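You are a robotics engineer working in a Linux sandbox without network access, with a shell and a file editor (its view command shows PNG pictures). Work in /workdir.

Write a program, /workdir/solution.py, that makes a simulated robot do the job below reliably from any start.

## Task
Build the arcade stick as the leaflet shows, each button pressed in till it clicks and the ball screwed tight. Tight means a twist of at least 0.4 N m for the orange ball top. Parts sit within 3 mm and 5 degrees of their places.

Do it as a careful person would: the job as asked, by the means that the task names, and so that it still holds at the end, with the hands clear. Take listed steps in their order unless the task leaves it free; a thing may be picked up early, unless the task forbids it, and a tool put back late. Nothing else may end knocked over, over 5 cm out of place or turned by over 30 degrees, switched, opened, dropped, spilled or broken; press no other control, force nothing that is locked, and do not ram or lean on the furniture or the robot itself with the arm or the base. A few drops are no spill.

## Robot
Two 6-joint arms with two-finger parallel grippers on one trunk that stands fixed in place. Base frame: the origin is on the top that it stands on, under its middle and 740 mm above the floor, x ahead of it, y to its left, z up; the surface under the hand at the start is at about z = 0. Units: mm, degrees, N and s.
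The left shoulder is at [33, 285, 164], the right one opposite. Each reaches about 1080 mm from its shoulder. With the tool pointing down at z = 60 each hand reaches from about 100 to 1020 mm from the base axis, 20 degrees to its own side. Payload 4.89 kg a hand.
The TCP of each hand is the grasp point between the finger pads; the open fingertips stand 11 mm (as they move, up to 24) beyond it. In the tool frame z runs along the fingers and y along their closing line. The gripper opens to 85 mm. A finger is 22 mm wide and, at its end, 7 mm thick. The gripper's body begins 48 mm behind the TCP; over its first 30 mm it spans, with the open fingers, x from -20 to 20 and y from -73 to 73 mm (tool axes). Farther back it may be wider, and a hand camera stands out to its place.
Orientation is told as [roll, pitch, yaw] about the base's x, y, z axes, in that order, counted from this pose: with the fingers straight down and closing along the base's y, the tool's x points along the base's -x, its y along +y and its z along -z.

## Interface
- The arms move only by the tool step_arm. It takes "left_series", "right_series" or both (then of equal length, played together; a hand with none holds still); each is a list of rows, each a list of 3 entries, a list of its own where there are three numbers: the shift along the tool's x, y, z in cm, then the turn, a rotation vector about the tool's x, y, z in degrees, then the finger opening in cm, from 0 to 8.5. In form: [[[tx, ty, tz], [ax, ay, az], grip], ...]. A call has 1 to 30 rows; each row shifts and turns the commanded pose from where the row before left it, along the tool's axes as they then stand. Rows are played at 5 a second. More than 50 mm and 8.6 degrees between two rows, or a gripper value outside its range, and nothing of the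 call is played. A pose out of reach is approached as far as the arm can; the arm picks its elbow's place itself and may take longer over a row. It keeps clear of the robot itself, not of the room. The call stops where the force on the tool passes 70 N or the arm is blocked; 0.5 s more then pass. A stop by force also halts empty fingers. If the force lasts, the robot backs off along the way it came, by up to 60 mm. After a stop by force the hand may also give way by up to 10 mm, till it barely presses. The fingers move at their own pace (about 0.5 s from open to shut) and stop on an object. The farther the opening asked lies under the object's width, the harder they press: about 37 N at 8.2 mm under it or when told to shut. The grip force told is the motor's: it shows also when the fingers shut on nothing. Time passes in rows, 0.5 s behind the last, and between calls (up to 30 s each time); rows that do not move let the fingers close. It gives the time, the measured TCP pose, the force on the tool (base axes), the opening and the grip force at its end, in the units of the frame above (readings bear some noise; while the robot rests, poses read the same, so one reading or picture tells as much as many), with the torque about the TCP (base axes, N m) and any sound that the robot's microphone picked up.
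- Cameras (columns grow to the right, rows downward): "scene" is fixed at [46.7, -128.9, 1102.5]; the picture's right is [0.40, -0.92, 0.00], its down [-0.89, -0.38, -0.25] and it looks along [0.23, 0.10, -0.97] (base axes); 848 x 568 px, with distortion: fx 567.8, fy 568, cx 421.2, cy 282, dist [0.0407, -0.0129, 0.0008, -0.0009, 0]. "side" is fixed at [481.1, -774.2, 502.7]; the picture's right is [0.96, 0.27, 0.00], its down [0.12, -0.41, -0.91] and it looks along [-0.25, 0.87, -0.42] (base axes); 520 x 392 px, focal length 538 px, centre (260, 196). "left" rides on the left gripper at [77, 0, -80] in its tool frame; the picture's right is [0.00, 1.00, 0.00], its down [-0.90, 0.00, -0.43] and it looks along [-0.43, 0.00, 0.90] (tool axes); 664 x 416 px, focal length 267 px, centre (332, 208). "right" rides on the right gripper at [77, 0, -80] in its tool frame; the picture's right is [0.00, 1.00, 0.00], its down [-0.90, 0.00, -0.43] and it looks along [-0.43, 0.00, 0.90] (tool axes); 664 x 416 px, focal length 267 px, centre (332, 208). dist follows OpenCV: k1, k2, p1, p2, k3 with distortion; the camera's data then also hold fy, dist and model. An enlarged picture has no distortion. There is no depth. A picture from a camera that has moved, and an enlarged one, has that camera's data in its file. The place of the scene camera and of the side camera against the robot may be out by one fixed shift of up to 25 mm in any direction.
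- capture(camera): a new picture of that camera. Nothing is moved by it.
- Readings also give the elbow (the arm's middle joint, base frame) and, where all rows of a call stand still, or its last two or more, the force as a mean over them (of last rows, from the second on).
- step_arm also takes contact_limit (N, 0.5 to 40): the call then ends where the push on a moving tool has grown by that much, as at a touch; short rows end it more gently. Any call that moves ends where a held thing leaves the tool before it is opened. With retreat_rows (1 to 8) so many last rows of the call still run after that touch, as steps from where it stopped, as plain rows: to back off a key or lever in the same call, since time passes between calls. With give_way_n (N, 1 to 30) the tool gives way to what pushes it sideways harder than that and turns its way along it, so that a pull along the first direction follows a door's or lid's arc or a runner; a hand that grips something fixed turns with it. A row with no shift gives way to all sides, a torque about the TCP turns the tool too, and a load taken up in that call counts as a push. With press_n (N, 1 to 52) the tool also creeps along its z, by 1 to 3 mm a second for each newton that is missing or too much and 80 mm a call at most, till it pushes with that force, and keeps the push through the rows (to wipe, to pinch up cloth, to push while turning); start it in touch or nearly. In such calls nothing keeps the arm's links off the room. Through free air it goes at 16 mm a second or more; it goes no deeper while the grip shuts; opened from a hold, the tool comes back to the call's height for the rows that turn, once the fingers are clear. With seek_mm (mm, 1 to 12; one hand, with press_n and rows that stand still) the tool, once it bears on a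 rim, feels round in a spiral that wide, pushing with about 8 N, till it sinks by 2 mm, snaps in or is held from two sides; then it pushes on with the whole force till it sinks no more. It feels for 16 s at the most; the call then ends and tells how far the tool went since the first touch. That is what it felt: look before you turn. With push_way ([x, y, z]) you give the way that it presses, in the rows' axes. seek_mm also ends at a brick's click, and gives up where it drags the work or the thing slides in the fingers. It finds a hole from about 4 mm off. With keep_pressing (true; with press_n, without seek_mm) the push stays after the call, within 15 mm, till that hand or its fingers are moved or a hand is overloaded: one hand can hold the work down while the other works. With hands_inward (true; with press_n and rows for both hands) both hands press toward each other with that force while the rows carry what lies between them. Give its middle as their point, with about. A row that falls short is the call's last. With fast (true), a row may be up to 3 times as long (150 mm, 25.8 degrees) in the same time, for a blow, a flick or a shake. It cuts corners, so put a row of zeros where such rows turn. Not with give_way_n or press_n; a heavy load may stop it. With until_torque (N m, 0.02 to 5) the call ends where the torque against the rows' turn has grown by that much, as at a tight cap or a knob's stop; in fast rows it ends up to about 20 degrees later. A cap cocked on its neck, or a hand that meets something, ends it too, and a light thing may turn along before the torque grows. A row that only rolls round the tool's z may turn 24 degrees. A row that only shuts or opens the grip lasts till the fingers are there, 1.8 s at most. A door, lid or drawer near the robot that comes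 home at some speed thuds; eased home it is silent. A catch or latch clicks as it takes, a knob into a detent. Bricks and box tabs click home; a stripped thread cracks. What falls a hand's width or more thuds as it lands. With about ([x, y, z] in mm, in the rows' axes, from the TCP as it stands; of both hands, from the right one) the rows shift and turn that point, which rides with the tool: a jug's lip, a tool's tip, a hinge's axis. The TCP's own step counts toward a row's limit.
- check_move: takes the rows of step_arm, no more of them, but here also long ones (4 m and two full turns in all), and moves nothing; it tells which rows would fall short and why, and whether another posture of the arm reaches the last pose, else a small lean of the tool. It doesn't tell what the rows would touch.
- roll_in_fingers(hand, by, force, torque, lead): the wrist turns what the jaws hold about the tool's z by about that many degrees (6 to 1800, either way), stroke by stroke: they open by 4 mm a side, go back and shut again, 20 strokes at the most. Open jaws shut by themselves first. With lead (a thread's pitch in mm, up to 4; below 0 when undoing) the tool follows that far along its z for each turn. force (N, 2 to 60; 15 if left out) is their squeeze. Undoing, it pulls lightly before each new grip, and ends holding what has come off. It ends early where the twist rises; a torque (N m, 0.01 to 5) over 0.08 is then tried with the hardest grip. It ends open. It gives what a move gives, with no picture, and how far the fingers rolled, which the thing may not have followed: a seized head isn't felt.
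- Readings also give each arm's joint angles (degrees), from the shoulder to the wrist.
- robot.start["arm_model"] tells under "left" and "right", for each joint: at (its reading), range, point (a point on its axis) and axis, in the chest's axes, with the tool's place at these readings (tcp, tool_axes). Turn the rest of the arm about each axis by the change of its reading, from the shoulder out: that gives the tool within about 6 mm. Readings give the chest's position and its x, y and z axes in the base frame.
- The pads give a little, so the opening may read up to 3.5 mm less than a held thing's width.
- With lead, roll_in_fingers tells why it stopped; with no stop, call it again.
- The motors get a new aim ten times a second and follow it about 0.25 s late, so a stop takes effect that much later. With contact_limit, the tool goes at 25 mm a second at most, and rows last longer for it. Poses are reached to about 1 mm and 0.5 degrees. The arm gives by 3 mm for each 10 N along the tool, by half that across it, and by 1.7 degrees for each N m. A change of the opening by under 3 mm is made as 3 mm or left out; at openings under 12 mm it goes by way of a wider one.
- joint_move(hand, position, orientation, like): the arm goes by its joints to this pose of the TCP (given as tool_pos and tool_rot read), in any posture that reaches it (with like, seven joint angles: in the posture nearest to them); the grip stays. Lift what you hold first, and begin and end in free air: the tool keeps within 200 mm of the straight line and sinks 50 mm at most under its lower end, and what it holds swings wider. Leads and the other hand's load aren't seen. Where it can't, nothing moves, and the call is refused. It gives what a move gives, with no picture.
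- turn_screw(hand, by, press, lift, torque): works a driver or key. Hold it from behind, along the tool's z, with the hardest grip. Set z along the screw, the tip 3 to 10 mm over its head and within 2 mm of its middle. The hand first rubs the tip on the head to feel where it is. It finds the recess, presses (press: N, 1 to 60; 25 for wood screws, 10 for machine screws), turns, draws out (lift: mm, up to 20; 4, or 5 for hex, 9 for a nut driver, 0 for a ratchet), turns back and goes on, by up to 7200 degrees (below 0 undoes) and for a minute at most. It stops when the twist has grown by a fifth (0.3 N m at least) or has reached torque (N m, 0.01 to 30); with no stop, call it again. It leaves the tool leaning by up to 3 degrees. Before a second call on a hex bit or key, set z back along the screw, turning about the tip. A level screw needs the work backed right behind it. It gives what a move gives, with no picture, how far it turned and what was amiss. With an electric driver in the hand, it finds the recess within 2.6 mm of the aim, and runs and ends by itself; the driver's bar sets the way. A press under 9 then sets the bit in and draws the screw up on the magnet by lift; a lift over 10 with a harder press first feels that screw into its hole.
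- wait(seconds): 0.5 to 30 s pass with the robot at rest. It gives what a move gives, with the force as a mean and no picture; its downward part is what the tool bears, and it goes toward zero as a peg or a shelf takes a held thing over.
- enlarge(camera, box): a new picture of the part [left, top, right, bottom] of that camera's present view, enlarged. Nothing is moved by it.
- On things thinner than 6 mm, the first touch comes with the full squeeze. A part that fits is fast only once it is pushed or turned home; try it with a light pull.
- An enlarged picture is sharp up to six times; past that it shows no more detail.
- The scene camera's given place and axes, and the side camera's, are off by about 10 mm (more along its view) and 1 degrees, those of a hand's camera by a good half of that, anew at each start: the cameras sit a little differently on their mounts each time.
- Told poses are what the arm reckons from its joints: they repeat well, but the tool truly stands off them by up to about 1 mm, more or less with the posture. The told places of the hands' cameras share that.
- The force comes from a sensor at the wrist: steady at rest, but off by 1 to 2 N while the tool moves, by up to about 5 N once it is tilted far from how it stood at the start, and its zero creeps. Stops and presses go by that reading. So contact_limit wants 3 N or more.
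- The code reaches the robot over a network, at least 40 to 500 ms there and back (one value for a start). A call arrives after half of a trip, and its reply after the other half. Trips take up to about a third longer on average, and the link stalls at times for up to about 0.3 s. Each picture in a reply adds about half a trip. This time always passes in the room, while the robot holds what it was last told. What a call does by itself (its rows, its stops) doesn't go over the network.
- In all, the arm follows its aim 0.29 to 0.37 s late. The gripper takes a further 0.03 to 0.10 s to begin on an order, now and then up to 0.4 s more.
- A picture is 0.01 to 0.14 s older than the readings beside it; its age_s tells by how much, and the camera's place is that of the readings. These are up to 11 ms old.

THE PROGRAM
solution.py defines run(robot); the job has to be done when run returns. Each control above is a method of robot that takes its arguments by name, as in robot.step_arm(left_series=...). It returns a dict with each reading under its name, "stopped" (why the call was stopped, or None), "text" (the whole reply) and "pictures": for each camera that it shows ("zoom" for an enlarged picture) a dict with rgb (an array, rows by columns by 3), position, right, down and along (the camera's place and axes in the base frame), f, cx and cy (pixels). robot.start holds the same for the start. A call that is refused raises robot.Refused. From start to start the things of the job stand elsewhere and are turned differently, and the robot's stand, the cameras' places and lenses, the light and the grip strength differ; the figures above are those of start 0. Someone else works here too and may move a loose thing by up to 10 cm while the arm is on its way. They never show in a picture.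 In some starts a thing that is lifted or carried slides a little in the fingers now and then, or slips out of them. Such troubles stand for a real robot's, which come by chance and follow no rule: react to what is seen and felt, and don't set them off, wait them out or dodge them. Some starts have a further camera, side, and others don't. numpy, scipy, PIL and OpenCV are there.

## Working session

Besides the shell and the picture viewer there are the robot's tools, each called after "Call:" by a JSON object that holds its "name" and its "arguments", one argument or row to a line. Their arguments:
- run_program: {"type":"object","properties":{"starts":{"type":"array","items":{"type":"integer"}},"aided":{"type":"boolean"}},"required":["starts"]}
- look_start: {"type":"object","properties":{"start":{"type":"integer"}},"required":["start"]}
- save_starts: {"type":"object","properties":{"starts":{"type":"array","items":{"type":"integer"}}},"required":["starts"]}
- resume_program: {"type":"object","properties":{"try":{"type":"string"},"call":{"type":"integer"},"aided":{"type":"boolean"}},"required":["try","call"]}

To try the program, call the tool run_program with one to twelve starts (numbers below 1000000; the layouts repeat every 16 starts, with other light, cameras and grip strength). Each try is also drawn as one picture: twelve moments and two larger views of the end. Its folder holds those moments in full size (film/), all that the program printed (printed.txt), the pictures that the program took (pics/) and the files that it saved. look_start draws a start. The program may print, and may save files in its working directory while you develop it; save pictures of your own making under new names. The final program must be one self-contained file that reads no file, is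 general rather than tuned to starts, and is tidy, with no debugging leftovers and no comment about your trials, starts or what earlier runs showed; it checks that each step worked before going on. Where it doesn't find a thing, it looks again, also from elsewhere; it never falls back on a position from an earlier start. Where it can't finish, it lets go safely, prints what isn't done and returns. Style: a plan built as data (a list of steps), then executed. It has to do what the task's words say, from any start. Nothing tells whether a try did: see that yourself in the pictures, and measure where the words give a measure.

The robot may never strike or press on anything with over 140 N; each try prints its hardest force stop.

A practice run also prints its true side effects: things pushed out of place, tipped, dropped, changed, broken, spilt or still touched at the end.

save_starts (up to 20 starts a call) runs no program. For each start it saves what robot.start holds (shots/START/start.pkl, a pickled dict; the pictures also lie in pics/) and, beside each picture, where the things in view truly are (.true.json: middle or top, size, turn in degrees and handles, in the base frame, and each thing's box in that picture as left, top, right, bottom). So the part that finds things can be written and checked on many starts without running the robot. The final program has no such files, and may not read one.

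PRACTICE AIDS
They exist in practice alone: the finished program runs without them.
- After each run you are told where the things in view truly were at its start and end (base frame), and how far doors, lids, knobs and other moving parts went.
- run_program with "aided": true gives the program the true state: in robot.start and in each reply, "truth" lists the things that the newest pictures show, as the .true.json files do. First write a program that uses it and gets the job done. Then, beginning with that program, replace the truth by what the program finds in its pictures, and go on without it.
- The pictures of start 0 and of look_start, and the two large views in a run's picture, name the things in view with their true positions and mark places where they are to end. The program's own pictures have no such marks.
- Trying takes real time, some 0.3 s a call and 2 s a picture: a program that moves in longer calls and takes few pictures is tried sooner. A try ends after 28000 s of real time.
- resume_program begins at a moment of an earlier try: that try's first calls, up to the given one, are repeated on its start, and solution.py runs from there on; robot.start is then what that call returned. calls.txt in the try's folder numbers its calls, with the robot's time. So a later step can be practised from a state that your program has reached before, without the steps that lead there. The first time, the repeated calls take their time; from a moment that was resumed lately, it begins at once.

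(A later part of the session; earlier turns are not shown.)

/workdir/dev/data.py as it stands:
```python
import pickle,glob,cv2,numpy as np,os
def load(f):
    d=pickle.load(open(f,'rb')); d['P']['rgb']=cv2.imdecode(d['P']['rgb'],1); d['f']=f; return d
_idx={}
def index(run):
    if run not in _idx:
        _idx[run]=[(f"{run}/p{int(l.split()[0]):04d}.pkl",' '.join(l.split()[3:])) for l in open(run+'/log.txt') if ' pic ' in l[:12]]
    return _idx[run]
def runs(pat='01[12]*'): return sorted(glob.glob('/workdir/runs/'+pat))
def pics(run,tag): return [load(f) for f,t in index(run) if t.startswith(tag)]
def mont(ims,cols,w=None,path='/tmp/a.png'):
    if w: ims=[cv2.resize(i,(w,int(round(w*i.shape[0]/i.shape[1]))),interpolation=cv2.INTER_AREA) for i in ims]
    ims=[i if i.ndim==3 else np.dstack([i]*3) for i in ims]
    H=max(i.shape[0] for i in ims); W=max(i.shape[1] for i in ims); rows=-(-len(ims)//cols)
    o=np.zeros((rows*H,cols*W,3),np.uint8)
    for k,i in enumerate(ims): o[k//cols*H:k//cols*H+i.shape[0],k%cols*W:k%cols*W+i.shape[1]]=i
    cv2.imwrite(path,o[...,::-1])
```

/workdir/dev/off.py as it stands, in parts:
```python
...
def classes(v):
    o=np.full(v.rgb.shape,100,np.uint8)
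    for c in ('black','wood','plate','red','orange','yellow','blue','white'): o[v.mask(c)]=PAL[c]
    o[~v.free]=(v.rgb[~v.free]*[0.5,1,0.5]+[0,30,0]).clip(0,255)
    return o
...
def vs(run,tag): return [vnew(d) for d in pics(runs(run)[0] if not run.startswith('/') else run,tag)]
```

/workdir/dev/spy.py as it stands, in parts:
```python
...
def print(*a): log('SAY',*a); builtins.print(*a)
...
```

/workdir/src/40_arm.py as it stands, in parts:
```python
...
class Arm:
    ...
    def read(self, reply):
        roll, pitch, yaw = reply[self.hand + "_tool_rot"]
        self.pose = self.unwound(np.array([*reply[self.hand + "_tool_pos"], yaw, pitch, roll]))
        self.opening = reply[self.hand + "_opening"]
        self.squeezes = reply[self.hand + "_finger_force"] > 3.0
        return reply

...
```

Call:
{"name": "run_program", "arguments": {
  "starts": [100,101,102,103,104,105,106,107,108,109,110,111]
}}

```text
start 100: the program ran to its end; ended at 825 s after 502 calls; force stops 0; side effects: none; picture: runs/034_start100/film.png
truly, at the start (base frame, mm): lever sleeve middle [413.0, 165.0, 15.0], turned 143.0 degrees; dust washer middle [272.0, 199.0, 23.0], turned -102.0 degrees; small white button middle [144.0, 10.0, 15.0], turned -6.0 degrees; orange ball top middle [368.0, 287.0, 17.0], turned -51.0 degrees; red arcade button middle [130.0, -139.0, 15.0], turned 175.0 degrees; red arcade button middle [359.0, -279.0, 15.0], turned -154.0 degrees; yellow arcade button middle [437.0, -15.0, 15.0], turned -161.0 degrees; yellow arcade button middle [373.0, -341.0, 15.0], turned 82.0 degrees; blue arcade button middle [353.0, -222.0, 15.0], turned -82.0 degrees; blue arcade button middle [47.0, -126.0, 15.0], turned -30.0 degrees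; arcade stick leaflet middle [605.0, -88.0, 133.0], turned -88.0 degrees; keypad leaflet middle [604.0, -610.0, 133.0], turned -90.0 degrees; brass nut middle [375.0, -390.0, 6.0], turned -90.0 degrees; arcade stick case middle [300.0, -15.0, 46.0], turned -90.0 degrees; brass nut middle [375.0, -445.0, 6.0], turned -90.0 degrees; peg board middle [272.0, 199.0, 13.0], turned -102.0 degrees
truly, at the end (base frame, mm): lever sleeve middle [294.0, 67.0, 67.0], turned 134.0 degrees; dust washer middle [295.0, 67.0, 53.0], turned -45.0 degrees; small white button middle [351.0, 22.0, 45.0], turned 34.0 degrees; orange ball top middle [295.0, 67.0, 98.0], turned -61.0 degrees; red arcade button middle [302.0, -27.0, 45.0], turned 173.0 degrees; red arcade button middle [259.0, -27.0, 45.0], turned -150.0 degrees; yellow arcade button middle [311.0, -68.0, 45.0], turned -162.0 degrees; yellow arcade button middle [268.0, -68.0, 45.0], turned 79.0 degrees; blue arcade button middle [311.0, -109.0, 45.0], turned -78.0 degrees; blue arcade button middle [268.0, -109.0, 45.0], turned -34.0 degrees; arcade stick case middle [299.0, -15.0, 46.0], turned -90.0 degrees; peg board middle [272.0, 199.0, 13.0], turned -102.0 degrees; arcade stick leaflet middle [605.0, -88.0, 133.0], turned -88.0 degrees
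red button: the case was not where it had been
The arcade stick is built.

start 101: the program ran to its end; ended at 856 s after 540 calls; force stops 0; side effects: none; picture: runs/034_start101/film.png
truly, at the start (base frame, mm): lever sleeve middle [433.0, 277.0, 15.0], turned -158.0 degrees; dust washer middle [240.0, 210.0, 23.0], turned -106.0 degrees; small white button middle [272.0, 328.0, 15.0], turned 44.0 degrees; orange ball top middle [172.0, 299.0, 17.0], turned 36.0 degrees; red arcade button middle [229.0, -307.0, 15.0], turned -27.0 degrees; red arcade button middle [315.0, -283.0, 15.0], turned -14.0 degrees; yellow arcade button middle [139.0, -82.0, 15.0], turned -23.0 degrees; yellow arcade button middle [453.0, -70.0, 15.0], turned -115.0 degrees; blue arcade button middle [101.0, -262.0, 15.0], turned 57.0 degrees; blue arcade button middle [445.0, -161.0, 15.0], turned -59.0 degrees; arcade stick leaflet middle [593.0, 72.0, 133.0], turned -90.0 degrees; brass nut middle [375.0, -390.0, 6.0], turned -90.0 degrees; arcade stick case middle [300.0, -15.0, 46.0], turned -90.0 degrees; key switch middle [292.0, -365.0, 13.0], turned -90.0 degrees; peg board middle [240.0, 210.0, 13.0], turned -106.0 degrees; brass nut middle [375.0, -445.0, 6.0], turned -90.0 degrees
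truly, at the end (base frame, mm): lever sleeve middle [295.0, 66.0, 67.0], turned -157.0 degrees; dust washer middle [296.0, 65.0, 53.0], turned -90.0 degrees; small white button middle [351.0, 21.0, 45.0], turned 45.0 degrees; orange ball top middle [295.0, 66.0, 98.0], turned -22.0 degrees; red arcade button middle [303.0, -28.0, 45.0], turned -11.0 degrees; red arcade button middle [260.0, -28.0, 45.0], turned -18.0 degrees; yellow arcade button middle [268.0, -69.0, 45.0], turned -22.0 degrees; yellow arcade button middle [311.0, -69.0, 45.0], turned -113.0 degrees; blue arcade button middle [268.0, -110.0, 45.0], turned 131.0 degrees; blue arcade button middle [311.0, -110.0, 45.0], turned -55.0 degrees; arcade stick case middle [300.0, -16.0, 46.0], turned -90.0 degrees; peg board middle [240.0, 210.0, 13.0], turned -106.0 degrees; arcade stick leaflet middle [593.0, 72.0, 133.0], turned -90.0 degrees
red button: the red button is no longer where it was
The arcade stick is built.

start 102: the program ran to its end; ended at 1144 s after 628 calls; force stops 0; side effects: none; picture: runs/034_start102/film.png
truly, at the start (base frame, mm): lever sleeve middle [102.0, 38.0, 15.0], turned -81.0 degrees; dust washer middle [175.0, 210.0, 23.0], turned -87.0 degrees; small white button middle [75.0, -140.0, 15.0], turned 128.0 degrees; orange ball top middle [314.0, 298.0, 17.0], turned -129.0 degrees; red arcade button middle [194.0, -304.0, 15.0], turned 123.0 degrees; red arcade button middle [370.0, -291.0, 15.0], turned -122.0 degrees; yellow arcade button middle [388.0, -106.0, 15.0], turned -87.0 degrees; yellow arcade button middle [414.0, 0.0, 15.0], turned -139.0 degrees; blue arcade button middle [398.0, -177.0, 15.0], turned 38.0 degrees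; blue arcade button middle [261.0, -226.0, 15.0], turned 64.0 degrees; keypad leaflet middle [554.0, -610.0, 133.0], turned -90.0 degrees; arcade stick leaflet middle [563.0, -23.0, 133.0], turned -89.0 degrees; switch plate middle [363.0, -610.0, 17.0], turned -90.0 degrees; arcade stick case middle [250.0, -15.0, 46.0], turned -90.0 degrees; board rest middle [325.0, -610.0, 7.0], turned -90.0 degrees; brass nut middle [325.0, -445.0, 6.0], turned -90.0 degrees
truly, at the end (base frame, mm): lever sleeve middle [244.0, 67.0, 67.0], turned 61.0 degrees; dust washer middle [245.0, 67.0, 53.0], turned -85.0 degrees; small white button middle [301.0, 21.0, 45.0], turned 124.0 degrees; orange ball top middle [245.0, 67.0, 98.0], turned -150.0 degrees; red arcade button middle [209.0, -27.0, 45.0], turned 147.0 degrees; red arcade button middle [252.0, -27.0, 45.0], turned -124.0 degrees; yellow arcade button middle [218.0, -68.0, 45.0], turned -55.0 degrees; yellow arcade button middle [261.0, -68.0, 45.0], turned -141.0 degrees; blue arcade button middle [261.0, -109.0, 45.0], turned 34.0 degrees; blue arcade button middle [218.0, -109.0, 45.0], turned 63.0 degrees; arcade stick case middle [249.0, -15.0, 46.0], turned -90.0 degrees; peg board middle [175.0, 210.0, 13.0], turned -87.0 degrees; arcade stick leaflet middle [563.0, -23.0, 133.0], turned -89.0 degrees
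ball top: the ball top slipped out of the fingers
The arcade stick is built.

start 103: the program ran to its end; ended at 837 s after 536 calls; force stops 0; side effects: none; picture: runs/034_start103/film.png
truly, at the start (base frame, mm): lever sleeve middle [328.0, 300.0, 15.0], turned -94.0 degrees; dust washer middle [190.0, 191.0, 23.0], turned -86.0 degrees; small white button middle [366.0, 209.0, 15.0], turned 177.0 degrees; orange ball top middle [158.0, 50.0, 17.0], turned 30.0 degrees; red arcade button middle [442.0, -167.0, 15.0], turned 25.0 degrees; red arcade button middle [397.0, -306.0, 15.0], turned 90.0 degrees; yellow arcade button middle [297.0, -295.0, 15.0], turned -130.0 degrees; yellow arcade button middle [436.0, -53.0, 15.0], turned 98.0 degrees; blue arcade button middle [288.0, -220.0, 15.0], turned -4.0 degrees; blue arcade button middle [351.0, -232.0, 15.0], turned -51.0 degrees; arcade stick leaflet middle [599.0, -45.0, 133.0], turned -94.0 degrees; keypad leaflet middle [604.0, -610.0, 133.0], turned -90.0 degrees; arcade stick case middle [300.0, -15.0, 46.0], turned -90.0 degrees; brass nut middle [375.0, -390.0, 6.0], turned -90.0 degrees; brass nut middle [375.0, -445.0, 6.0], turned -90.0 degrees; switch plate middle [413.0, -610.0, 17.0], turned -90.0 degrees
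truly, at the end (base frame, mm): lever sleeve middle [294.0, 66.0, 67.0], turned -90.0 degrees; dust washer middle [294.0, 67.0, 53.0], turned -128.0 degrees; small white button middle [351.0, 21.0, 45.0], turned 175.0 degrees; orange ball top middle [294.0, 67.0, 98.0], turned 12.0 degrees; red arcade button middle [302.0, -27.0, 45.0], turned 28.0 degrees; red arcade button middle [259.0, -27.0, 45.0], turned 92.0 degrees; yellow arcade button middle [267.0, -68.0, 45.0], turned -133.0 degrees; yellow arcade button middle [310.0, -68.0, 45.0], turned 125.0 degrees; blue arcade button middle [311.0, -109.0, 45.0], turned 11.0 degrees; blue arcade button middle [268.0, -109.0, 45.0], turned -32.0 degrees; arcade stick case middle [299.0, -15.0, 46.0], turned -90.0 degrees; peg board middle [190.0, 191.0, 13.0], turned -86.0 degrees; arcade stick leaflet middle [599.0, -45.0, 133.0], turned -94.0 degrees
yellow button: the yellow button is no longer where it was
The arcade stick is built.

start 104: the program ran to its end; ended at 742 s after 502 calls; force stops 0; side effects: none; picture: runs/034_start104/film.png
truly, at the start (base frame, mm): lever sleeve middle [425.0, 146.0, 15.0], turned -99.0 degrees; dust washer middle [378.0, 260.0, 23.0], turned -85.0 degrees; small white button middle [470.0, 118.0, 15.0], turned 162.0 degrees; orange ball top middle [438.0, 63.0, 17.0], turned -170.0 degrees; red arcade button middle [122.0, -190.0, 15.0], turned -37.0 degrees; red arcade button middle [135.0, 13.0, 15.0], turned -45.0 degrees; yellow arcade button middle [263.0, -211.0, 15.0], turned -89.0 degrees; yellow arcade button middle [446.0, -7.0, 15.0], turned -76.0 degrees; blue arcade button middle [96.0, -64.0, 15.0], turned -114.0 degrees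; blue arcade button middle [215.0, -290.0, 15.0], turned -21.0 degrees; arcade stick leaflet middle [606.0, -50.0, 133.0], turned -89.0 degrees; keypad leaflet middle [604.0, -610.0, 133.0], turned -90.0 degrees; arcade stick case middle [300.0, -15.0, 46.0], turned -90.0 degrees; peg board middle [378.0, 260.0, 13.0], turned -85.0 degrees; brass nut middle [375.0, -390.0, 6.0], turned -90.0 degrees; brass nut middle [375.0, -445.0, 6.0], turned -90.0 degrees
truly, at the end (base frame, mm): lever sleeve middle [294.0, 67.0, 67.0], turned -119.0 degrees; dust washer middle [294.0, 66.0, 53.0], turned -83.0 degrees; small white button middle [351.0, 21.0, 45.0], turned 165.0 degrees; orange ball top middle [294.0, 67.0, 98.0], turned 166.0 degrees; red arcade button middle [259.0, -27.0, 45.0], turned -33.0 degrees; red arcade button middle [302.0, -27.0, 45.0], turned 103.0 degrees; yellow arcade button middle [267.0, -68.0, 45.0], turned -44.0 degrees; yellow arcade button middle [310.0, -68.0, 45.0], turned -44.0 degrees; blue arcade button middle [268.0, -109.0, 45.0], turned 155.0 degrees; blue arcade button middle [311.0, -109.0, 45.0], turned -19.0 degrees; arcade stick case middle [299.0, -15.0, 46.0], turned -89.0 degrees; peg board middle [378.0, 260.0, 13.0], turned -85.0 degrees; arcade stick leaflet middle [606.0, -50.0, 133.0], turned -89.0 degrees
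The arcade stick is built.

start 105: the program ran to its end; ended at 895 s after 577 calls; force stops 0; side effects: none; picture: runs/034_start105/film.png
truly, at the start (base frame, mm): lever sleeve middle [176.0, 192.0, 15.0], turned 138.0 degrees; dust washer middle [302.0, 264.0, 23.0], turned -62.0 degrees; small white button middle [375.0, 158.0, 15.0], turned 76.0 degrees; orange ball top middle [448.0, 238.0, 17.0], turned -108.0 degrees; red arcade button middle [165.0, -176.0, 15.0], turned 117.0 degrees; red arcade button middle [440.0, 103.0, 15.0], turned 174.0 degrees; yellow arcade button middle [251.0, -219.0, 15.0], turned -34.0 degrees; yellow arcade button middle [98.0, -250.0, 15.0], turned -153.0 degrees; blue arcade button middle [332.0, -208.0, 15.0], turned 54.0 degrees; blue arcade button middle [90.0, -29.0, 15.0], turned 103.0 degrees; keypad leaflet middle [604.0, -610.0, 133.0], turned -90.0 degrees; brass nut middle [375.0, -390.0, 6.0], turned -90.0 degrees; brass nut middle [375.0, -445.0, 6.0], turned -90.0 degrees; arcade stick leaflet middle [576.0, -8.0, 133.0], turned -90.0 degrees; switch plate middle [413.0, -610.0, 17.0], turned -90.0 degrees; key switch middle [292.0, -405.0, 13.0], turned -90.0 degrees
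truly, at the end (base frame, mm): lever sleeve middle [295.0, 67.0, 67.0], turned 120.0 degrees; dust washer middle [295.0, 67.0, 53.0], turned -119.0 degrees; small white button middle [351.0, 21.0, 45.0], turned 2.0 degrees; orange ball top middle [295.0, 67.0, 98.0], turned -112.0 degrees; red arcade button middle [259.0, -27.0, 45.0], turned 121.0 degrees; red arcade button middle [302.0, -27.0, 45.0], turned 123.0 degrees; yellow arcade button middle [311.0, -68.0, 45.0], turned -33.0 degrees; yellow arcade button middle [268.0, -68.0, 45.0], turned -139.0 degrees; blue arcade button middle [268.0, -109.0, 45.0], turned 102.0 degrees; blue arcade button middle [311.0, -109.0, 45.0], turned 102.0 degrees; arcade stick case middle [299.0, -15.0, 46.0], turned -90.0 degrees; arcade stick leaflet middle [576.0, -8.0, 133.0], turned -90.0 degrees; peg board middle [303.0, 265.0, 13.0], turned -62.0 degrees
The arcade stick is built.

start 106: the program ran to its end; ended at 852 s after 576 calls; force stops 0; side effects: none; picture: runs/034_start106/film.png
truly, at the start (base frame, mm): lever sleeve middle [151.0, 94.0, 15.0], turned -21.0 degrees; dust washer middle [310.0, 235.0, 23.0], turned -90.0 degrees; small white button middle [308.0, 335.0, 15.0], turned 104.0 degrees; orange ball top middle [200.0, 162.0, 17.0], turned 26.0 degrees; red arcade button middle [293.0, -285.0, 15.0], turned -132.0 degrees; red arcade button middle [159.0, -15.0, 15.0], turned -64.0 degrees; yellow arcade button middle [98.0, -238.0, 15.0], turned -65.0 degrees; yellow arcade button middle [544.0, -227.0, 15.0], turned 84.0 degrees; blue arcade button middle [281.0, -199.0, 15.0], turned 103.0 degrees; blue arcade button middle [362.0, -262.0, 15.0], turned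 -41.0 degrees; arcade stick leaflet middle [522.0, 43.0, 133.0], turned -89.0 degrees; brass nut middle [375.0, -390.0, 6.0], turned -90.0 degrees; brass nut middle [375.0, -445.0, 6.0], turned -90.0 degrees; key switch middle [292.0, -365.0, 13.0], turned -90.0 degrees; key switch middle [292.0, -405.0, 13.0], turned -90.0 degrees; key switch middle [248.0, -365.0, 13.0], turned -90.0 degrees
truly, at the end (base frame, mm): lever sleeve middle [295.0, 67.0, 67.0], turned -30.0 degrees; dust washer middle [295.0, 67.0, 53.0], turned -89.0 degrees; small white button middle [351.0, 21.0, 45.0], turned 103.0 degrees; orange ball top middle [294.0, 67.0, 98.0], turned 3.0 degrees; red arcade button middle [259.0, -27.0, 45.0], turned -128.0 degrees; red arcade button middle [302.0, -27.0, 45.0], turned -107.0 degrees; yellow arcade button middle [267.0, -68.0, 45.0], turned -63.0 degrees; yellow arcade button middle [310.0, -68.0, 45.0], turned 36.0 degrees; blue arcade button middle [311.0, -109.0, 45.0], turned 178.0 degrees; blue arcade button middle [268.0, -109.0, 45.0], turned -39.0 degrees; arcade stick case middle [299.0, -15.0, 46.0], turned -90.0 degrees; arcade stick leaflet middle [522.0, 43.0, 133.0], turned -89.0 degrees; peg board middle [310.0, 235.0, 13.0], turned -90.0 degrees
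blue button: the case was not where it had been
blue button: the blue button is no longer where it was
The arcade stick is built.

start 107: the program ran to its end; ended at 791 s after 537 calls; force stops 0; side effects: none; picture: runs/034_start107/film.png
truly, at the start (base frame, mm): lever sleeve middle [202.0, 166.0, 15.0], turned 47.0 degrees; dust washer middle [391.0, 266.0, 23.0], turned -104.0 degrees; small white button middle [277.0, 167.0, 15.0], turned 93.0 degrees; orange ball top middle [462.0, 165.0, 17.0], turned 106.0 degrees; red arcade button middle [279.0, -232.0, 15.0], turned -104.0 degrees; red arcade button middle [155.0, -138.0, 15.0], turned -170.0 degrees; yellow arcade button middle [352.0, -219.0, 15.0], turned -128.0 degrees; yellow arcade button middle [189.0, -224.0, 15.0], turned -29.0 degrees; blue arcade button middle [427.0, -193.0, 15.0], turned 19.0 degrees; blue arcade button middle [403.0, -317.0, 15.0], turned -163.0 degrees; arcade stick leaflet middle [602.0, 16.0, 133.0], turned -92.0 degrees; brass nut middle [375.0, -390.0, 6.0], turned -90.0 degrees; brass nut middle [375.0, -445.0, 6.0], turned -90.0 degrees; keypad leaflet middle [604.0, -610.0, 133.0], turned -90.0 degrees; peg board middle [391.0, 266.0, 13.0], turned -104.0 degrees; key switch middle [292.0, -365.0, 13.0], turned -90.0 degrees
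truly, at the end (base frame, mm): lever sleeve middle [295.0, 67.0, 67.0], turned 61.0 degrees; dust washer middle [294.0, 67.0, 53.0], turned -89.0 degrees; small white button middle [351.0, 21.0, 45.0], turned 16.0 degrees; orange ball top middle [295.0, 67.0, 98.0], turned 63.0 degrees; red arcade button middle [259.0, -27.0, 45.0], turned -101.0 degrees; red arcade button middle [302.0, -27.0, 45.0], turned -169.0 degrees; yellow arcade button middle [311.0, -68.0, 45.0], turned -122.0 degrees; yellow arcade button middle [268.0, -68.0, 45.0], turned -34.0 degrees; blue arcade button middle [311.0, -109.0, 45.0], turned 34.0 degrees; blue arcade button middle [268.0, -109.0, 45.0], turned -166.0 degrees; arcade stick case middle [299.0, -15.0, 46.0], turned -90.0 degrees; peg board middle [391.0, 266.0, 13.0], turned -104.0 degrees; arcade stick leaflet middle [602.0, 16.0, 133.0], turned -92.0 degrees
ball top: the ball top is no longer where it was
The arcade stick is built.

start 108: the program ran to its end; ended at 84 s after 54 calls; force stops 0; side effects: none; picture: runs/034_start108/film.png
truly, at the start (base frame, mm): lever sleeve middle [429.0, 183.0, 15.0], turned 86.0 degrees; dust washer middle [325.0, 316.0, 23.0], turned -94.0 degrees; small white button middle [161.0, 260.0, 15.0], turned 24.0 degrees; orange ball top middle [295.0, 437.0, 17.0], turned 65.0 degrees; red arcade button middle [7.0, -103.0, 15.0], turned -6.0 degrees; red arcade button middle [297.0, -193.0, 15.0], turned 77.0 degrees; yellow arcade button middle [248.0, -111.0, 15.0], turned 143.0 degrees; yellow arcade button middle [445.0, -15.0, 15.0], turned -22.0 degrees; blue arcade button middle [116.0, -184.0, 15.0], turned -154.0 degrees; blue arcade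 button middle [427.0, 123.0, 15.0], turned 27.0 degrees; arcade stick leaflet middle [595.0, 5.0, 133.0], turned -88.0 degrees; brass nut middle [375.0, -290.0, 6.0], turned -90.0 degrees; peg board middle [325.0, 316.0, 13.0], turned -94.0 degrees; keypad leaflet middle [604.0, -510.0, 133.0], turned -90.0 degrees; brass nut middle [375.0, -345.0, 6.0], turned -90.0 degrees; arcade stick case middle [300.0, 85.0, 46.0], turned -90.0 degrees
truly, at the end (base frame, mm): lever sleeve middle [429.0, 183.0, 15.0], turned 86.0 degrees; dust washer middle [325.0, 316.0, 23.0], turned -94.0 degrees; small white button middle [161.0, 260.0, 15.0], turned 24.0 degrees; orange ball top middle [295.0, 437.0, 17.0], turned 65.0 degrees; red arcade button middle [7.0, -103.0, 15.0], turned -6.0 degrees; red arcade button middle [297.0, -193.0, 15.0], turned 77.0 degrees; yellow arcade button middle [248.0, -111.0, 15.0], turned 143.0 degrees; yellow arcade button middle [445.0, -15.0, 15.0], turned -22.0 degrees; blue arcade button middle [116.0, -184.0, 15.0], turned -154.0 degrees; blue arcade button middle [427.0, 123.0, 15.0], turned 27.0 degrees; arcade stick case middle [300.0, 85.0, 46.0], turned -90.0 degrees; arcade stick leaflet middle [595.0, 5.0, 133.0], turned -88.0 degrees; peg board middle [325.0, 316.0, 13.0], turned -94.0 degrees; key switch middle [292.0, -265.0, 13.0], turned -90.0 degrees; key switch middle [248.0, -265.0, 13.0], turned -90.0 degrees; brass nut middle [375.0, -290.0, 6.0], turned -90.0 degrees
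Stopped: the right arm has no clear way. Not done: red button, red button, yellow button, yellow button, blue button, blue button, white button, sleeve, washer, ball top.

start 109: the program ran to its end; ended at 888 s after 528 calls; force stops 0; side effects: none; picture: runs/034_start109/film.png
truly, at the start (base frame, mm): lever sleeve middle [129.0, 170.0, 15.0], turned -96.0 degrees; dust washer middle [249.0, 250.0, 23.0], turned -110.0 degrees; small white button middle [414.0, 192.0, 15.0], turned 25.0 degrees; orange ball top middle [372.0, 259.0, 17.0], turned 18.0 degrees; red arcade button middle [403.0, -183.0, 15.0], turned -39.0 degrees; red arcade button middle [422.0, 39.0, 15.0], turned -175.0 degrees; yellow arcade button middle [233.0, -168.0, 15.0], turned 20.0 degrees; yellow arcade button middle [93.0, -155.0, 15.0], turned 167.0 degrees; blue arcade button middle [418.0, -40.0, 15.0], turned 18.0 degrees; blue arcade button middle [88.0, -19.0, 15.0], turned -15.0 degrees; arcade stick leaflet middle [570.0, 17.0, 133.0], turned -90.0 degrees; keypad leaflet middle [554.0, -560.0, 133.0], turned -90.0 degrees; peg board middle [249.0, 250.0, 13.0], turned -110.0 degrees; arcade stick case middle [250.0, 35.0, 46.0], turned -90.0 degrees; brass nut middle [325.0, -340.0, 6.0], turned -90.0 degrees
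truly, at the end (base frame, mm): lever sleeve middle [245.0, 117.0, 67.0], turned -94.0 degrees; dust washer middle [245.0, 117.0, 53.0], turned -86.0 degrees; small white button middle [302.0, 71.0, 45.0], turned -8.0 degrees; orange ball top middle [245.0, 117.0, 98.0], turned -28.0 degrees; red arcade button middle [210.0, 23.0, 45.0], turned -33.0 degrees; red arcade button middle [253.0, 23.0, 45.0], turned -168.0 degrees; yellow arcade button middle [261.0, -18.0, 45.0], turned 11.0 degrees; yellow arcade button middle [218.0, -18.0, 45.0], turned 168.0 degrees; blue arcade button middle [218.0, -59.0, 45.0], turned 16.0 degrees; blue arcade button middle [261.0, -59.0, 45.0], turned 13.0 degrees; arcade stick case middle [250.0, 35.0, 46.0], turned -90.0 degrees; peg board middle [249.0, 250.0, 13.0], turned -110.0 degrees; arcade stick leaflet middle [570.0, 17.0, 133.0], turned -90.0 degrees
The arcade stick is built.

start 110: the program ran to its end; ended at 943 s after 615 calls; force stops 0; side effects: none; picture: runs/034_start110/film.png
truly, at the start (base frame, mm): lever sleeve middle [443.0, 57.0, 15.0], turned -101.0 degrees; dust washer middle [293.0, 283.0, 23.0], turned -102.0 degrees; small white button middle [104.0, 77.0, 15.0], turned 116.0 degrees; orange ball top middle [254.0, 171.0, 17.0], turned -58.0 degrees; red arcade button middle [270.0, -213.0, 15.0], turned 21.0 degrees; red arcade button middle [460.0, 2.0, 15.0], turned 62.0 degrees; yellow arcade button middle [77.0, -266.0, 15.0], turned 143.0 degrees; yellow arcade button middle [439.0, -85.0, 15.0], turned -96.0 degrees; blue arcade button middle [333.0, -258.0, 15.0], turned -7.0 degrees; blue arcade button middle [259.0, -287.0, 15.0], turned 123.0 degrees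; arcade stick leaflet middle [611.0, -41.0, 133.0], turned -93.0 degrees; arcade stick case middle [300.0, -15.0, 46.0], turned -90.0 degrees; keypad leaflet middle [604.0, -610.0, 133.0], turned -90.0 degrees; brass nut middle [375.0, -445.0, 6.0], turned -90.0 degrees; brass nut middle [375.0, -390.0, 6.0], turned -90.0 degrees; key switch middle [292.0, -445.0, 13.0], turned -90.0 degrees
truly, at the end (base frame, mm): lever sleeve middle [295.0, 67.0, 67.0], turned -121.0 degrees; dust washer middle [295.0, 67.0, 53.0], turned -86.0 degrees; small white button middle [351.0, 21.0, 45.0], turned 118.0 degrees; orange ball top middle [295.0, 67.0, 98.0], turned -10.0 degrees; red arcade button middle [302.0, -27.0, 45.0], turned 12.0 degrees; red arcade button middle [259.0, -27.0, 45.0], turned 48.0 degrees; yellow arcade button middle [268.0, -68.0, 45.0], turned -100.0 degrees; yellow arcade button middle [311.0, -68.0, 45.0], turned -78.0 degrees; blue arcade button middle [311.0, -109.0, 45.0], turned -10.0 degrees; blue arcade button middle [268.0, -109.0, 45.0], turned 126.0 degrees; arcade stick case middle [299.0, -15.0, 46.0], turned -90.0 degrees; peg board middle [293.0, 283.0, 13.0], turned -102.0 degrees; arcade stick leaflet middle [611.0, -41.0, 133.0], turned -93.0 degrees
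red button: the red button is no longer where it was
blue button: the left arm was stopped on its way
blue button: the blue button slipped out of the fingers
The arcade stick is built.

start 111: the program ran to its end; ended at 858 s after 557 calls; force stops 0; side effects: none; picture: runs/034_start111/film.png
truly, at the start (base frame, mm): lever sleeve middle [98.0, 201.0, 15.0], turned -46.0 degrees; dust washer middle [309.0, 279.0, 23.0], turned -85.0 degrees; small white button middle [463.0, 148.0, 15.0], turned 81.0 degrees; orange ball top middle [160.0, 333.0, 17.0], turned -12.0 degrees; red arcade button middle [444.0, -41.0, 15.0], turned -89.0 degrees; red arcade button middle [294.0, -197.0, 15.0], turned 103.0 degrees; yellow arcade button middle [160.0, -87.0, 15.0], turned -133.0 degrees; yellow arcade button middle [364.0, -172.0, 15.0], turned 17.0 degrees; blue arcade button middle [78.0, 70.0, 15.0], turned 113.0 degrees; blue arcade button middle [149.0, -27.0, 15.0], turned 180.0 degrees; peg board middle [309.0, 279.0, 13.0], turned -85.0 degrees; arcade stick leaflet middle [593.0, 97.0, 133.0], turned -89.0 degrees; brass nut middle [375.0, -340.0, 6.0], turned -90.0 degrees; arcade stick case middle [300.0, 35.0, 46.0], turned -90.0 degrees; key switch middle [292.0, -315.0, 13.0], turned -90.0 degrees; brass nut middle [375.0, -395.0, 6.0], turned -90.0 degrees
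truly, at the end (base frame, mm): lever sleeve middle [295.0, 117.0, 67.0], turned -61.0 degrees; dust washer middle [296.0, 117.0, 53.0], turned -127.0 degrees; small white button middle [351.0, 71.0, 45.0], turned 78.0 degrees; orange ball top middle [295.0, 117.0, 98.0], turned -56.0 degrees; red arcade button middle [303.0, 23.0, 45.0], turned -88.0 degrees; red arcade button middle [260.0, 23.0, 45.0], turned 101.0 degrees; yellow arcade button middle [311.0, -18.0, 45.0], turned -130.0 degrees; yellow arcade button middle [268.0, -18.0, 45.0], turned 12.0 degrees; blue arcade button middle [268.0, -59.0, 45.0], turned -157.0 degrees; blue arcade button middle [311.0, -59.0, 45.0], turned 134.0 degrees; arcade stick case middle [300.0, 35.0, 46.0], turned -90.0 degrees; peg board middle [309.0, 279.0, 13.0], turned -85.0 degrees; arcade stick leaflet middle [593.0, 97.0, 133.0], turned -89.0 degrees
The arcade stick is built.
```

```bash
cd /workdir; cut -c1-200 runs/034_start108/log.txt | sed 's/ F \[.*//' | head -90
```

```text
  1 r step 2 t 1.2 [623.4, -139.6, 335.0] [0.0, 0.0, 0.0]
  3 l step 20 t 6.4 [120.1, 120.0, 689.6] [0.0, 0.1, -9.9]
  4 r step 1 t 7.4 [623.4, -139.6, 334.8] [0.0, 0.1, 0.0]
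  6 r step 16 t 11.7 [260.5, -284.6, 312.5] [0.0, 15.0, 89.9]
  7 pic r surveyW 
  9 r step 9 t 15.0 [260.6, -73.8, 313.5] [0.0, 15.0, 89.9]
  10 pic r surveyW 
  12 r step 8 t 18.1 [260.1, 135.2, 313.2] [0.0, 15.1, 89.9]
  13 pic r surveyW 
  15 r step 8 t 21.2 [260.3, 329.0, 330.8] [-0.1, 0.1, 90.3]
  16 pic r surveyW 
# survey  -> None 
  18 r step 12 t 26.2 [318.0, 77.9, 258.8] [-0.1, -0.3, 100.0]
  19 pic r calibrateW 
  21 r step 13 t 30.3 [318.0, 78.0, 260.1] [-0.1, -0.1, 19.8]
  22 pic r calibrateW 
  24 r step 12 t 34.2 [318.0, 78.0, 259.9] [-0.1, 0.2, -59.8]
  25 pic r calibrateW 
  27 r step 6 t 36.9 [317.6, 78.0, 145.0] [-0.1, 0.2, -59.8]
  28 pic r calibrateW 
  30 r step 13 t 41.0 [317.5, 78.1, 145.2] [-0.3, -0.1, 19.7]
  31 pic r calibrateW 
  33 r step 13 t 45.1 [317.3, 78.2, 144.8] [-0.1, -0.2, 99.9]
  34 pic r calibrateW 
# fit_case  -> <312.6 82.6 -0.88> 0.42 
# calibrate right -> False [0. 0. 0. 0. 0. 0.]
  35 r step 1 t 47.1 [317.3, 78.2, 144.8] [-0.1, -0.2, 99.8]
# survey  -> None 
  37 r step 6 t 59.9 [319.1, 78.0, 260.2] [0.2, 0.4, 100.2]
  38 pic r calibrateW 
  40 r step 13 t 64.0 [318.0, 78.5, 260.1] [0.2, 0.0, 20.0]
  41 pic r calibrateW 
  43 r step 13 t 68.1 [317.7, 77.5, 259.9] [0.1, -0.1, -59.8]
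  44 pic r calibrateW 
  46 r step 6 t 70.8 [317.4, 77.3, 144.8] [0.0, -0.2, -60.2]
  47 pic r calibrateW 
  49 r step 13 t 74.9 [318.4, 78.2, 144.8] [0.2, -0.1, 19.9]
  50 pic r calibrateW 
  52 r step 13 t 79.0 [318.4, 78.3, 145.6] [0.4, -0.2, 100.2]
  53 pic r calibrateW 
# fit_case  -> <312.8 82.7 -0.84> 0.43 
# calibrate right -> False [0. 0. 0. 0. 0. 0.]
SAY Stopped: the right arm has no clear way. Not done: red button, red button, yellow button, yellow button, blue button, blue button, white button, sleeve, washer, ball top.
  54 r step 3 t 84.0 [318.3, 78.5, 250.0] [0.4, -0.2, 100.2]
```

```bash
cd /workdir && cat dev/off.py; for s in 100 106; do grep -n -B14 -A3 "SAY.*case was not" runs/034_start$s/log.txt | sed 's/ F \[.*//' | cut -c1-170; done
```

```text
# offline access to the sources + recorded pictures
import sys,glob; sys.path.insert(0,'/workdir/dev')
from data import *
exec(''.join(open(f).read() for f in sorted(glob.glob('/workdir/src/[0-5]*.py'))))
np.set_printoptions(precision=2,suppress=True,linewidth=200)
_ST=pickle.load(open('/workdir/shots/0/start.pkl','rb'))
class Run:
    def __init__(s,path): s.path=path; s.name=path.split('_start')[1]; s.cams={h:Camera(_ST['pictures'][h],np.array([*_ST[h+'_tool_pos'],*_ST[h+'_tool_rot'][::-1]])) for h in('left','right')}
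    def view(s,d):
        v=View(d['P'],s.cams[d['hand']],np.array([*d['pos'],*d['rot'][::-1]]),d['opening']); v.d=d; v.truth=d['truth'] or []; return v
    def views(s,tag): return [s.view(d) for d in pics(s.path,tag)]
def truth(v,name): return [t for t in v.truth if name in t['name']]
PAL={'wood':(120,90,40),'plate':(0,200,200),'black':(60,0,90),'red':(255,0,0),'orange':(255,130,0),'yellow':(255,255,0),'blue':(0,0,255),'white':(255,255,255)}
def classes(v):
    o=np.full(v.rgb.shape,100,np.uint8)
    for c in ('black','wood','plate','red','orange','yellow','blue','white'): o[v.mask(c)]=PAL[c]
    o[~v.free]=(v.rgb[~v.free]*[0.5,1,0.5]+[0,30,0]).clip(0,255)
    return o
def calibrated(pat='01[12]*'):
    cal=pickle.load(open('/tmp/cal.pkl','rb')); R=[Run(r) for r in runs(pat)]
    for r in R:
        cams,c,L=cal[r.path]
        for k in cams: vars(r.cams[k]).update(cams[k])
        r.case=Placed(*c); r.leaflets=[Placed(*l) for l in L]
    return R
KINDS={'red':RED,'yellow':YELLOW,'blue':BLUE,'white':WHITE,'sleeve':SLEEVE,'washer':WASHER,'ball':BALL}
def true_part(v,n):
    ts=truth(v,n)
    if not ts: return None
    t=min(ts,key=lambda t:np.linalg.norm(v.project(t['centre'])-(332,208)))
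    if np.linalg.norm(v.project(t['centre'])-(332,208))>130: return None
    p=Part(KINDS[n],np.array(t['centre'],float)-(UP*1.0 if n=='ball' else 0)); p.ttilt=t["tilt"]; return p
def draw(v,p,gam=0.7):
    im=np.ascontiguousarray((255*(v.rgb/255)**gam).astype(np.uint8))
    if p is None: return im
    pts,_=p.outline(v,p.axes); px=v.project(p.middle+pts@p.axes.T)
    for q,s in zip(px,v.shows(px)): cv2.circle(im,(int(round(q[0]*8)),int(round(q[1]*8))),10,(0,255,0) if s else (255,0,255),-1,cv2.LINE_AA,3)
    cv2.putText(im,'%.2f'%p.fit,(5,30),0,1,(255,255,255),2); return im

def vnew(d):
    "view of a traced run, with the camera as it was then"
    c=Camera.__new__(Camera); c.shift=np.zeros(3); vars(c).update(d["cam"])
    v=View(d['P'],c,np.array([*d['pos'],*d['rot'][::-1]]),d['opening']); v.d=d; v.truth=d['truth'] or []; return v
def vs(run,tag): return [vnew(d) for d in pics(runs(run)[0] if not run.startswith('/') else run,tag)]
51-# measure_case right -> None 
52-  55 r step 2 t 79.9 [302.6, -25.8, 99.1] [-0.1, 0.0, -0.1]
53-  56 pic r check_holdZ red button
54-# check_hold right -> None <red button [ 0.2 -0.  20.3] ax[  -1    0 -100] fit1.00>
55-  57 pic r measure_caseW red button
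56-# fit_case  -> <300.4 -14.1 -0.18> 0.49 
57-  59 r step 15 t 85.3 [300.6, -14.9, 299.6] [-0.4, 0.2, -60.0]
58-  60 pic r refind_caseW red button
59-  62 r step 13 t 89.9 [299.6, -13.3, 299.8] [0.0, 0.0, 19.8]
60-  63 pic r refind_caseW red button
61-  65 r step 13 t 94.3 [299.5, -13.5, 299.6] [-0.2, 0.0, 99.9]
62-  66 pic r refind_caseW red button
63-# fit_case  -> <299.9 -14.0 -0.03> 0.92 
64-# refind_case right -> None 
65:SAY red button: the case was not where it had been
66-  68 r step 19 t 100.8 [303.0, -25.9, 155.3] [-0.1, -0.1, 0.0]
67-  69 pic r check_holdZ red button
68-# check_hold right -> None <red button [ 0.2 -0.1 20.3] ax[  -1    0 -100] fit1.00>
323-  274 pic r at_seatW blue button
324-  275 pic r at_seatZ blue button
325-  277 r step 12 t 348.6 [302.9, -136.7, 163.3] [-0.1, 0.1, 74.7]
326-  278 pic r at_seatW blue button
327-  279 pic r at_seatZ blue button
328-# fit_case  -> <299.3 -14.0 0.56> 0.51 
329-  281 r step 9 t 352.2 [298.5, -14.4, 298.6] [-0.2, 0.3, 100.0]
330-  282 pic r refind_caseW blue button
331-  284 r step 13 t 356.2 [298.6, -14.6, 300.6] [0.1, 0.3, 20.3]
332-  285 pic r refind_caseW blue button
333-  287 r step 13 t 360.2 [299.3, -14.6, 300.5] [0.0, 0.1, -60.3]
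334-  288 pic r refind_caseW blue button
335-# fit_case  -> <300.5 -14.0 0.55> 1.00 
336-# refind_case right -> None 
337:SAY blue button: the case was not where it had been
338-  290 r step 7 t 363.9 [298.7, -83.4, 163.0] [0.0, 0.1, -59.7]
339-  291 pic r at_seatW blue button
340-  292 pic r at_seatZ blue button
```

```bash
cd /workdir && cat dev/data.py; cat > /tmp/t108.py <<'E'
exec(open('/workdir/dev/off.py').read())
sv=vs('034_start108','surveyW'); cv=vs('034_start108','calibrateW')[:6]
print(sv[0].camera.wood)
ims=[]
for v in sv+cv[:2]:
    ims+= [v.rgb.astype(np.uint8),classes(v)]
mont(ims,4) if 'mont' in globals() else None
E
python3 /tmp/t108.py
```

```text
import pickle,glob,cv2,numpy as np,os
def load(f):
    d=pickle.load(open(f,'rb')); d['P']['rgb']=cv2.imdecode(d['P']['rgb'],1); d['f']=f; return d
_idx={}
def index(run):
    if run not in _idx:
        _idx[run]=[(f"{run}/p{int(l.split()[0]):04d}.pkl",' '.join(l.split()[3:])) for l in open(run+'/log.txt') if ' pic ' in l[:12]]
    return _idx[run]
def runs(pat='01[12]*'): return sorted(glob.glob('/workdir/runs/'+pat))
def pics(run,tag): return [load(f) for f,t in index(run) if t.startswith(tag)]
def mont(ims,cols,w=None,path='/tmp/a.png'):
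    if w: ims=[cv2.resize(i,(w,int(round(w*i.shape[0]/i.shape[1]))),interpolation=cv2.INTER_AREA) for i in ims]
    ims=[i if i.ndim==3 else np.dstack([i]*3) for i in ims]
    H=max(i.shape[0] for i in ims); W=max(i.shape[1] for i in ims); rows=-(-len(ims)//cols)
    o=np.zeros((rows*H,cols*W,3),np.uint8)
    for k,i in enumerate(ims): o[k//cols*H:k//cols*H+i.shape[0],k%cols*W:k%cols*W+i.shape[1]]=i
    cv2.imwrite(path,o[...,::-1])
[ 0.19 -0.4   5.23]
```

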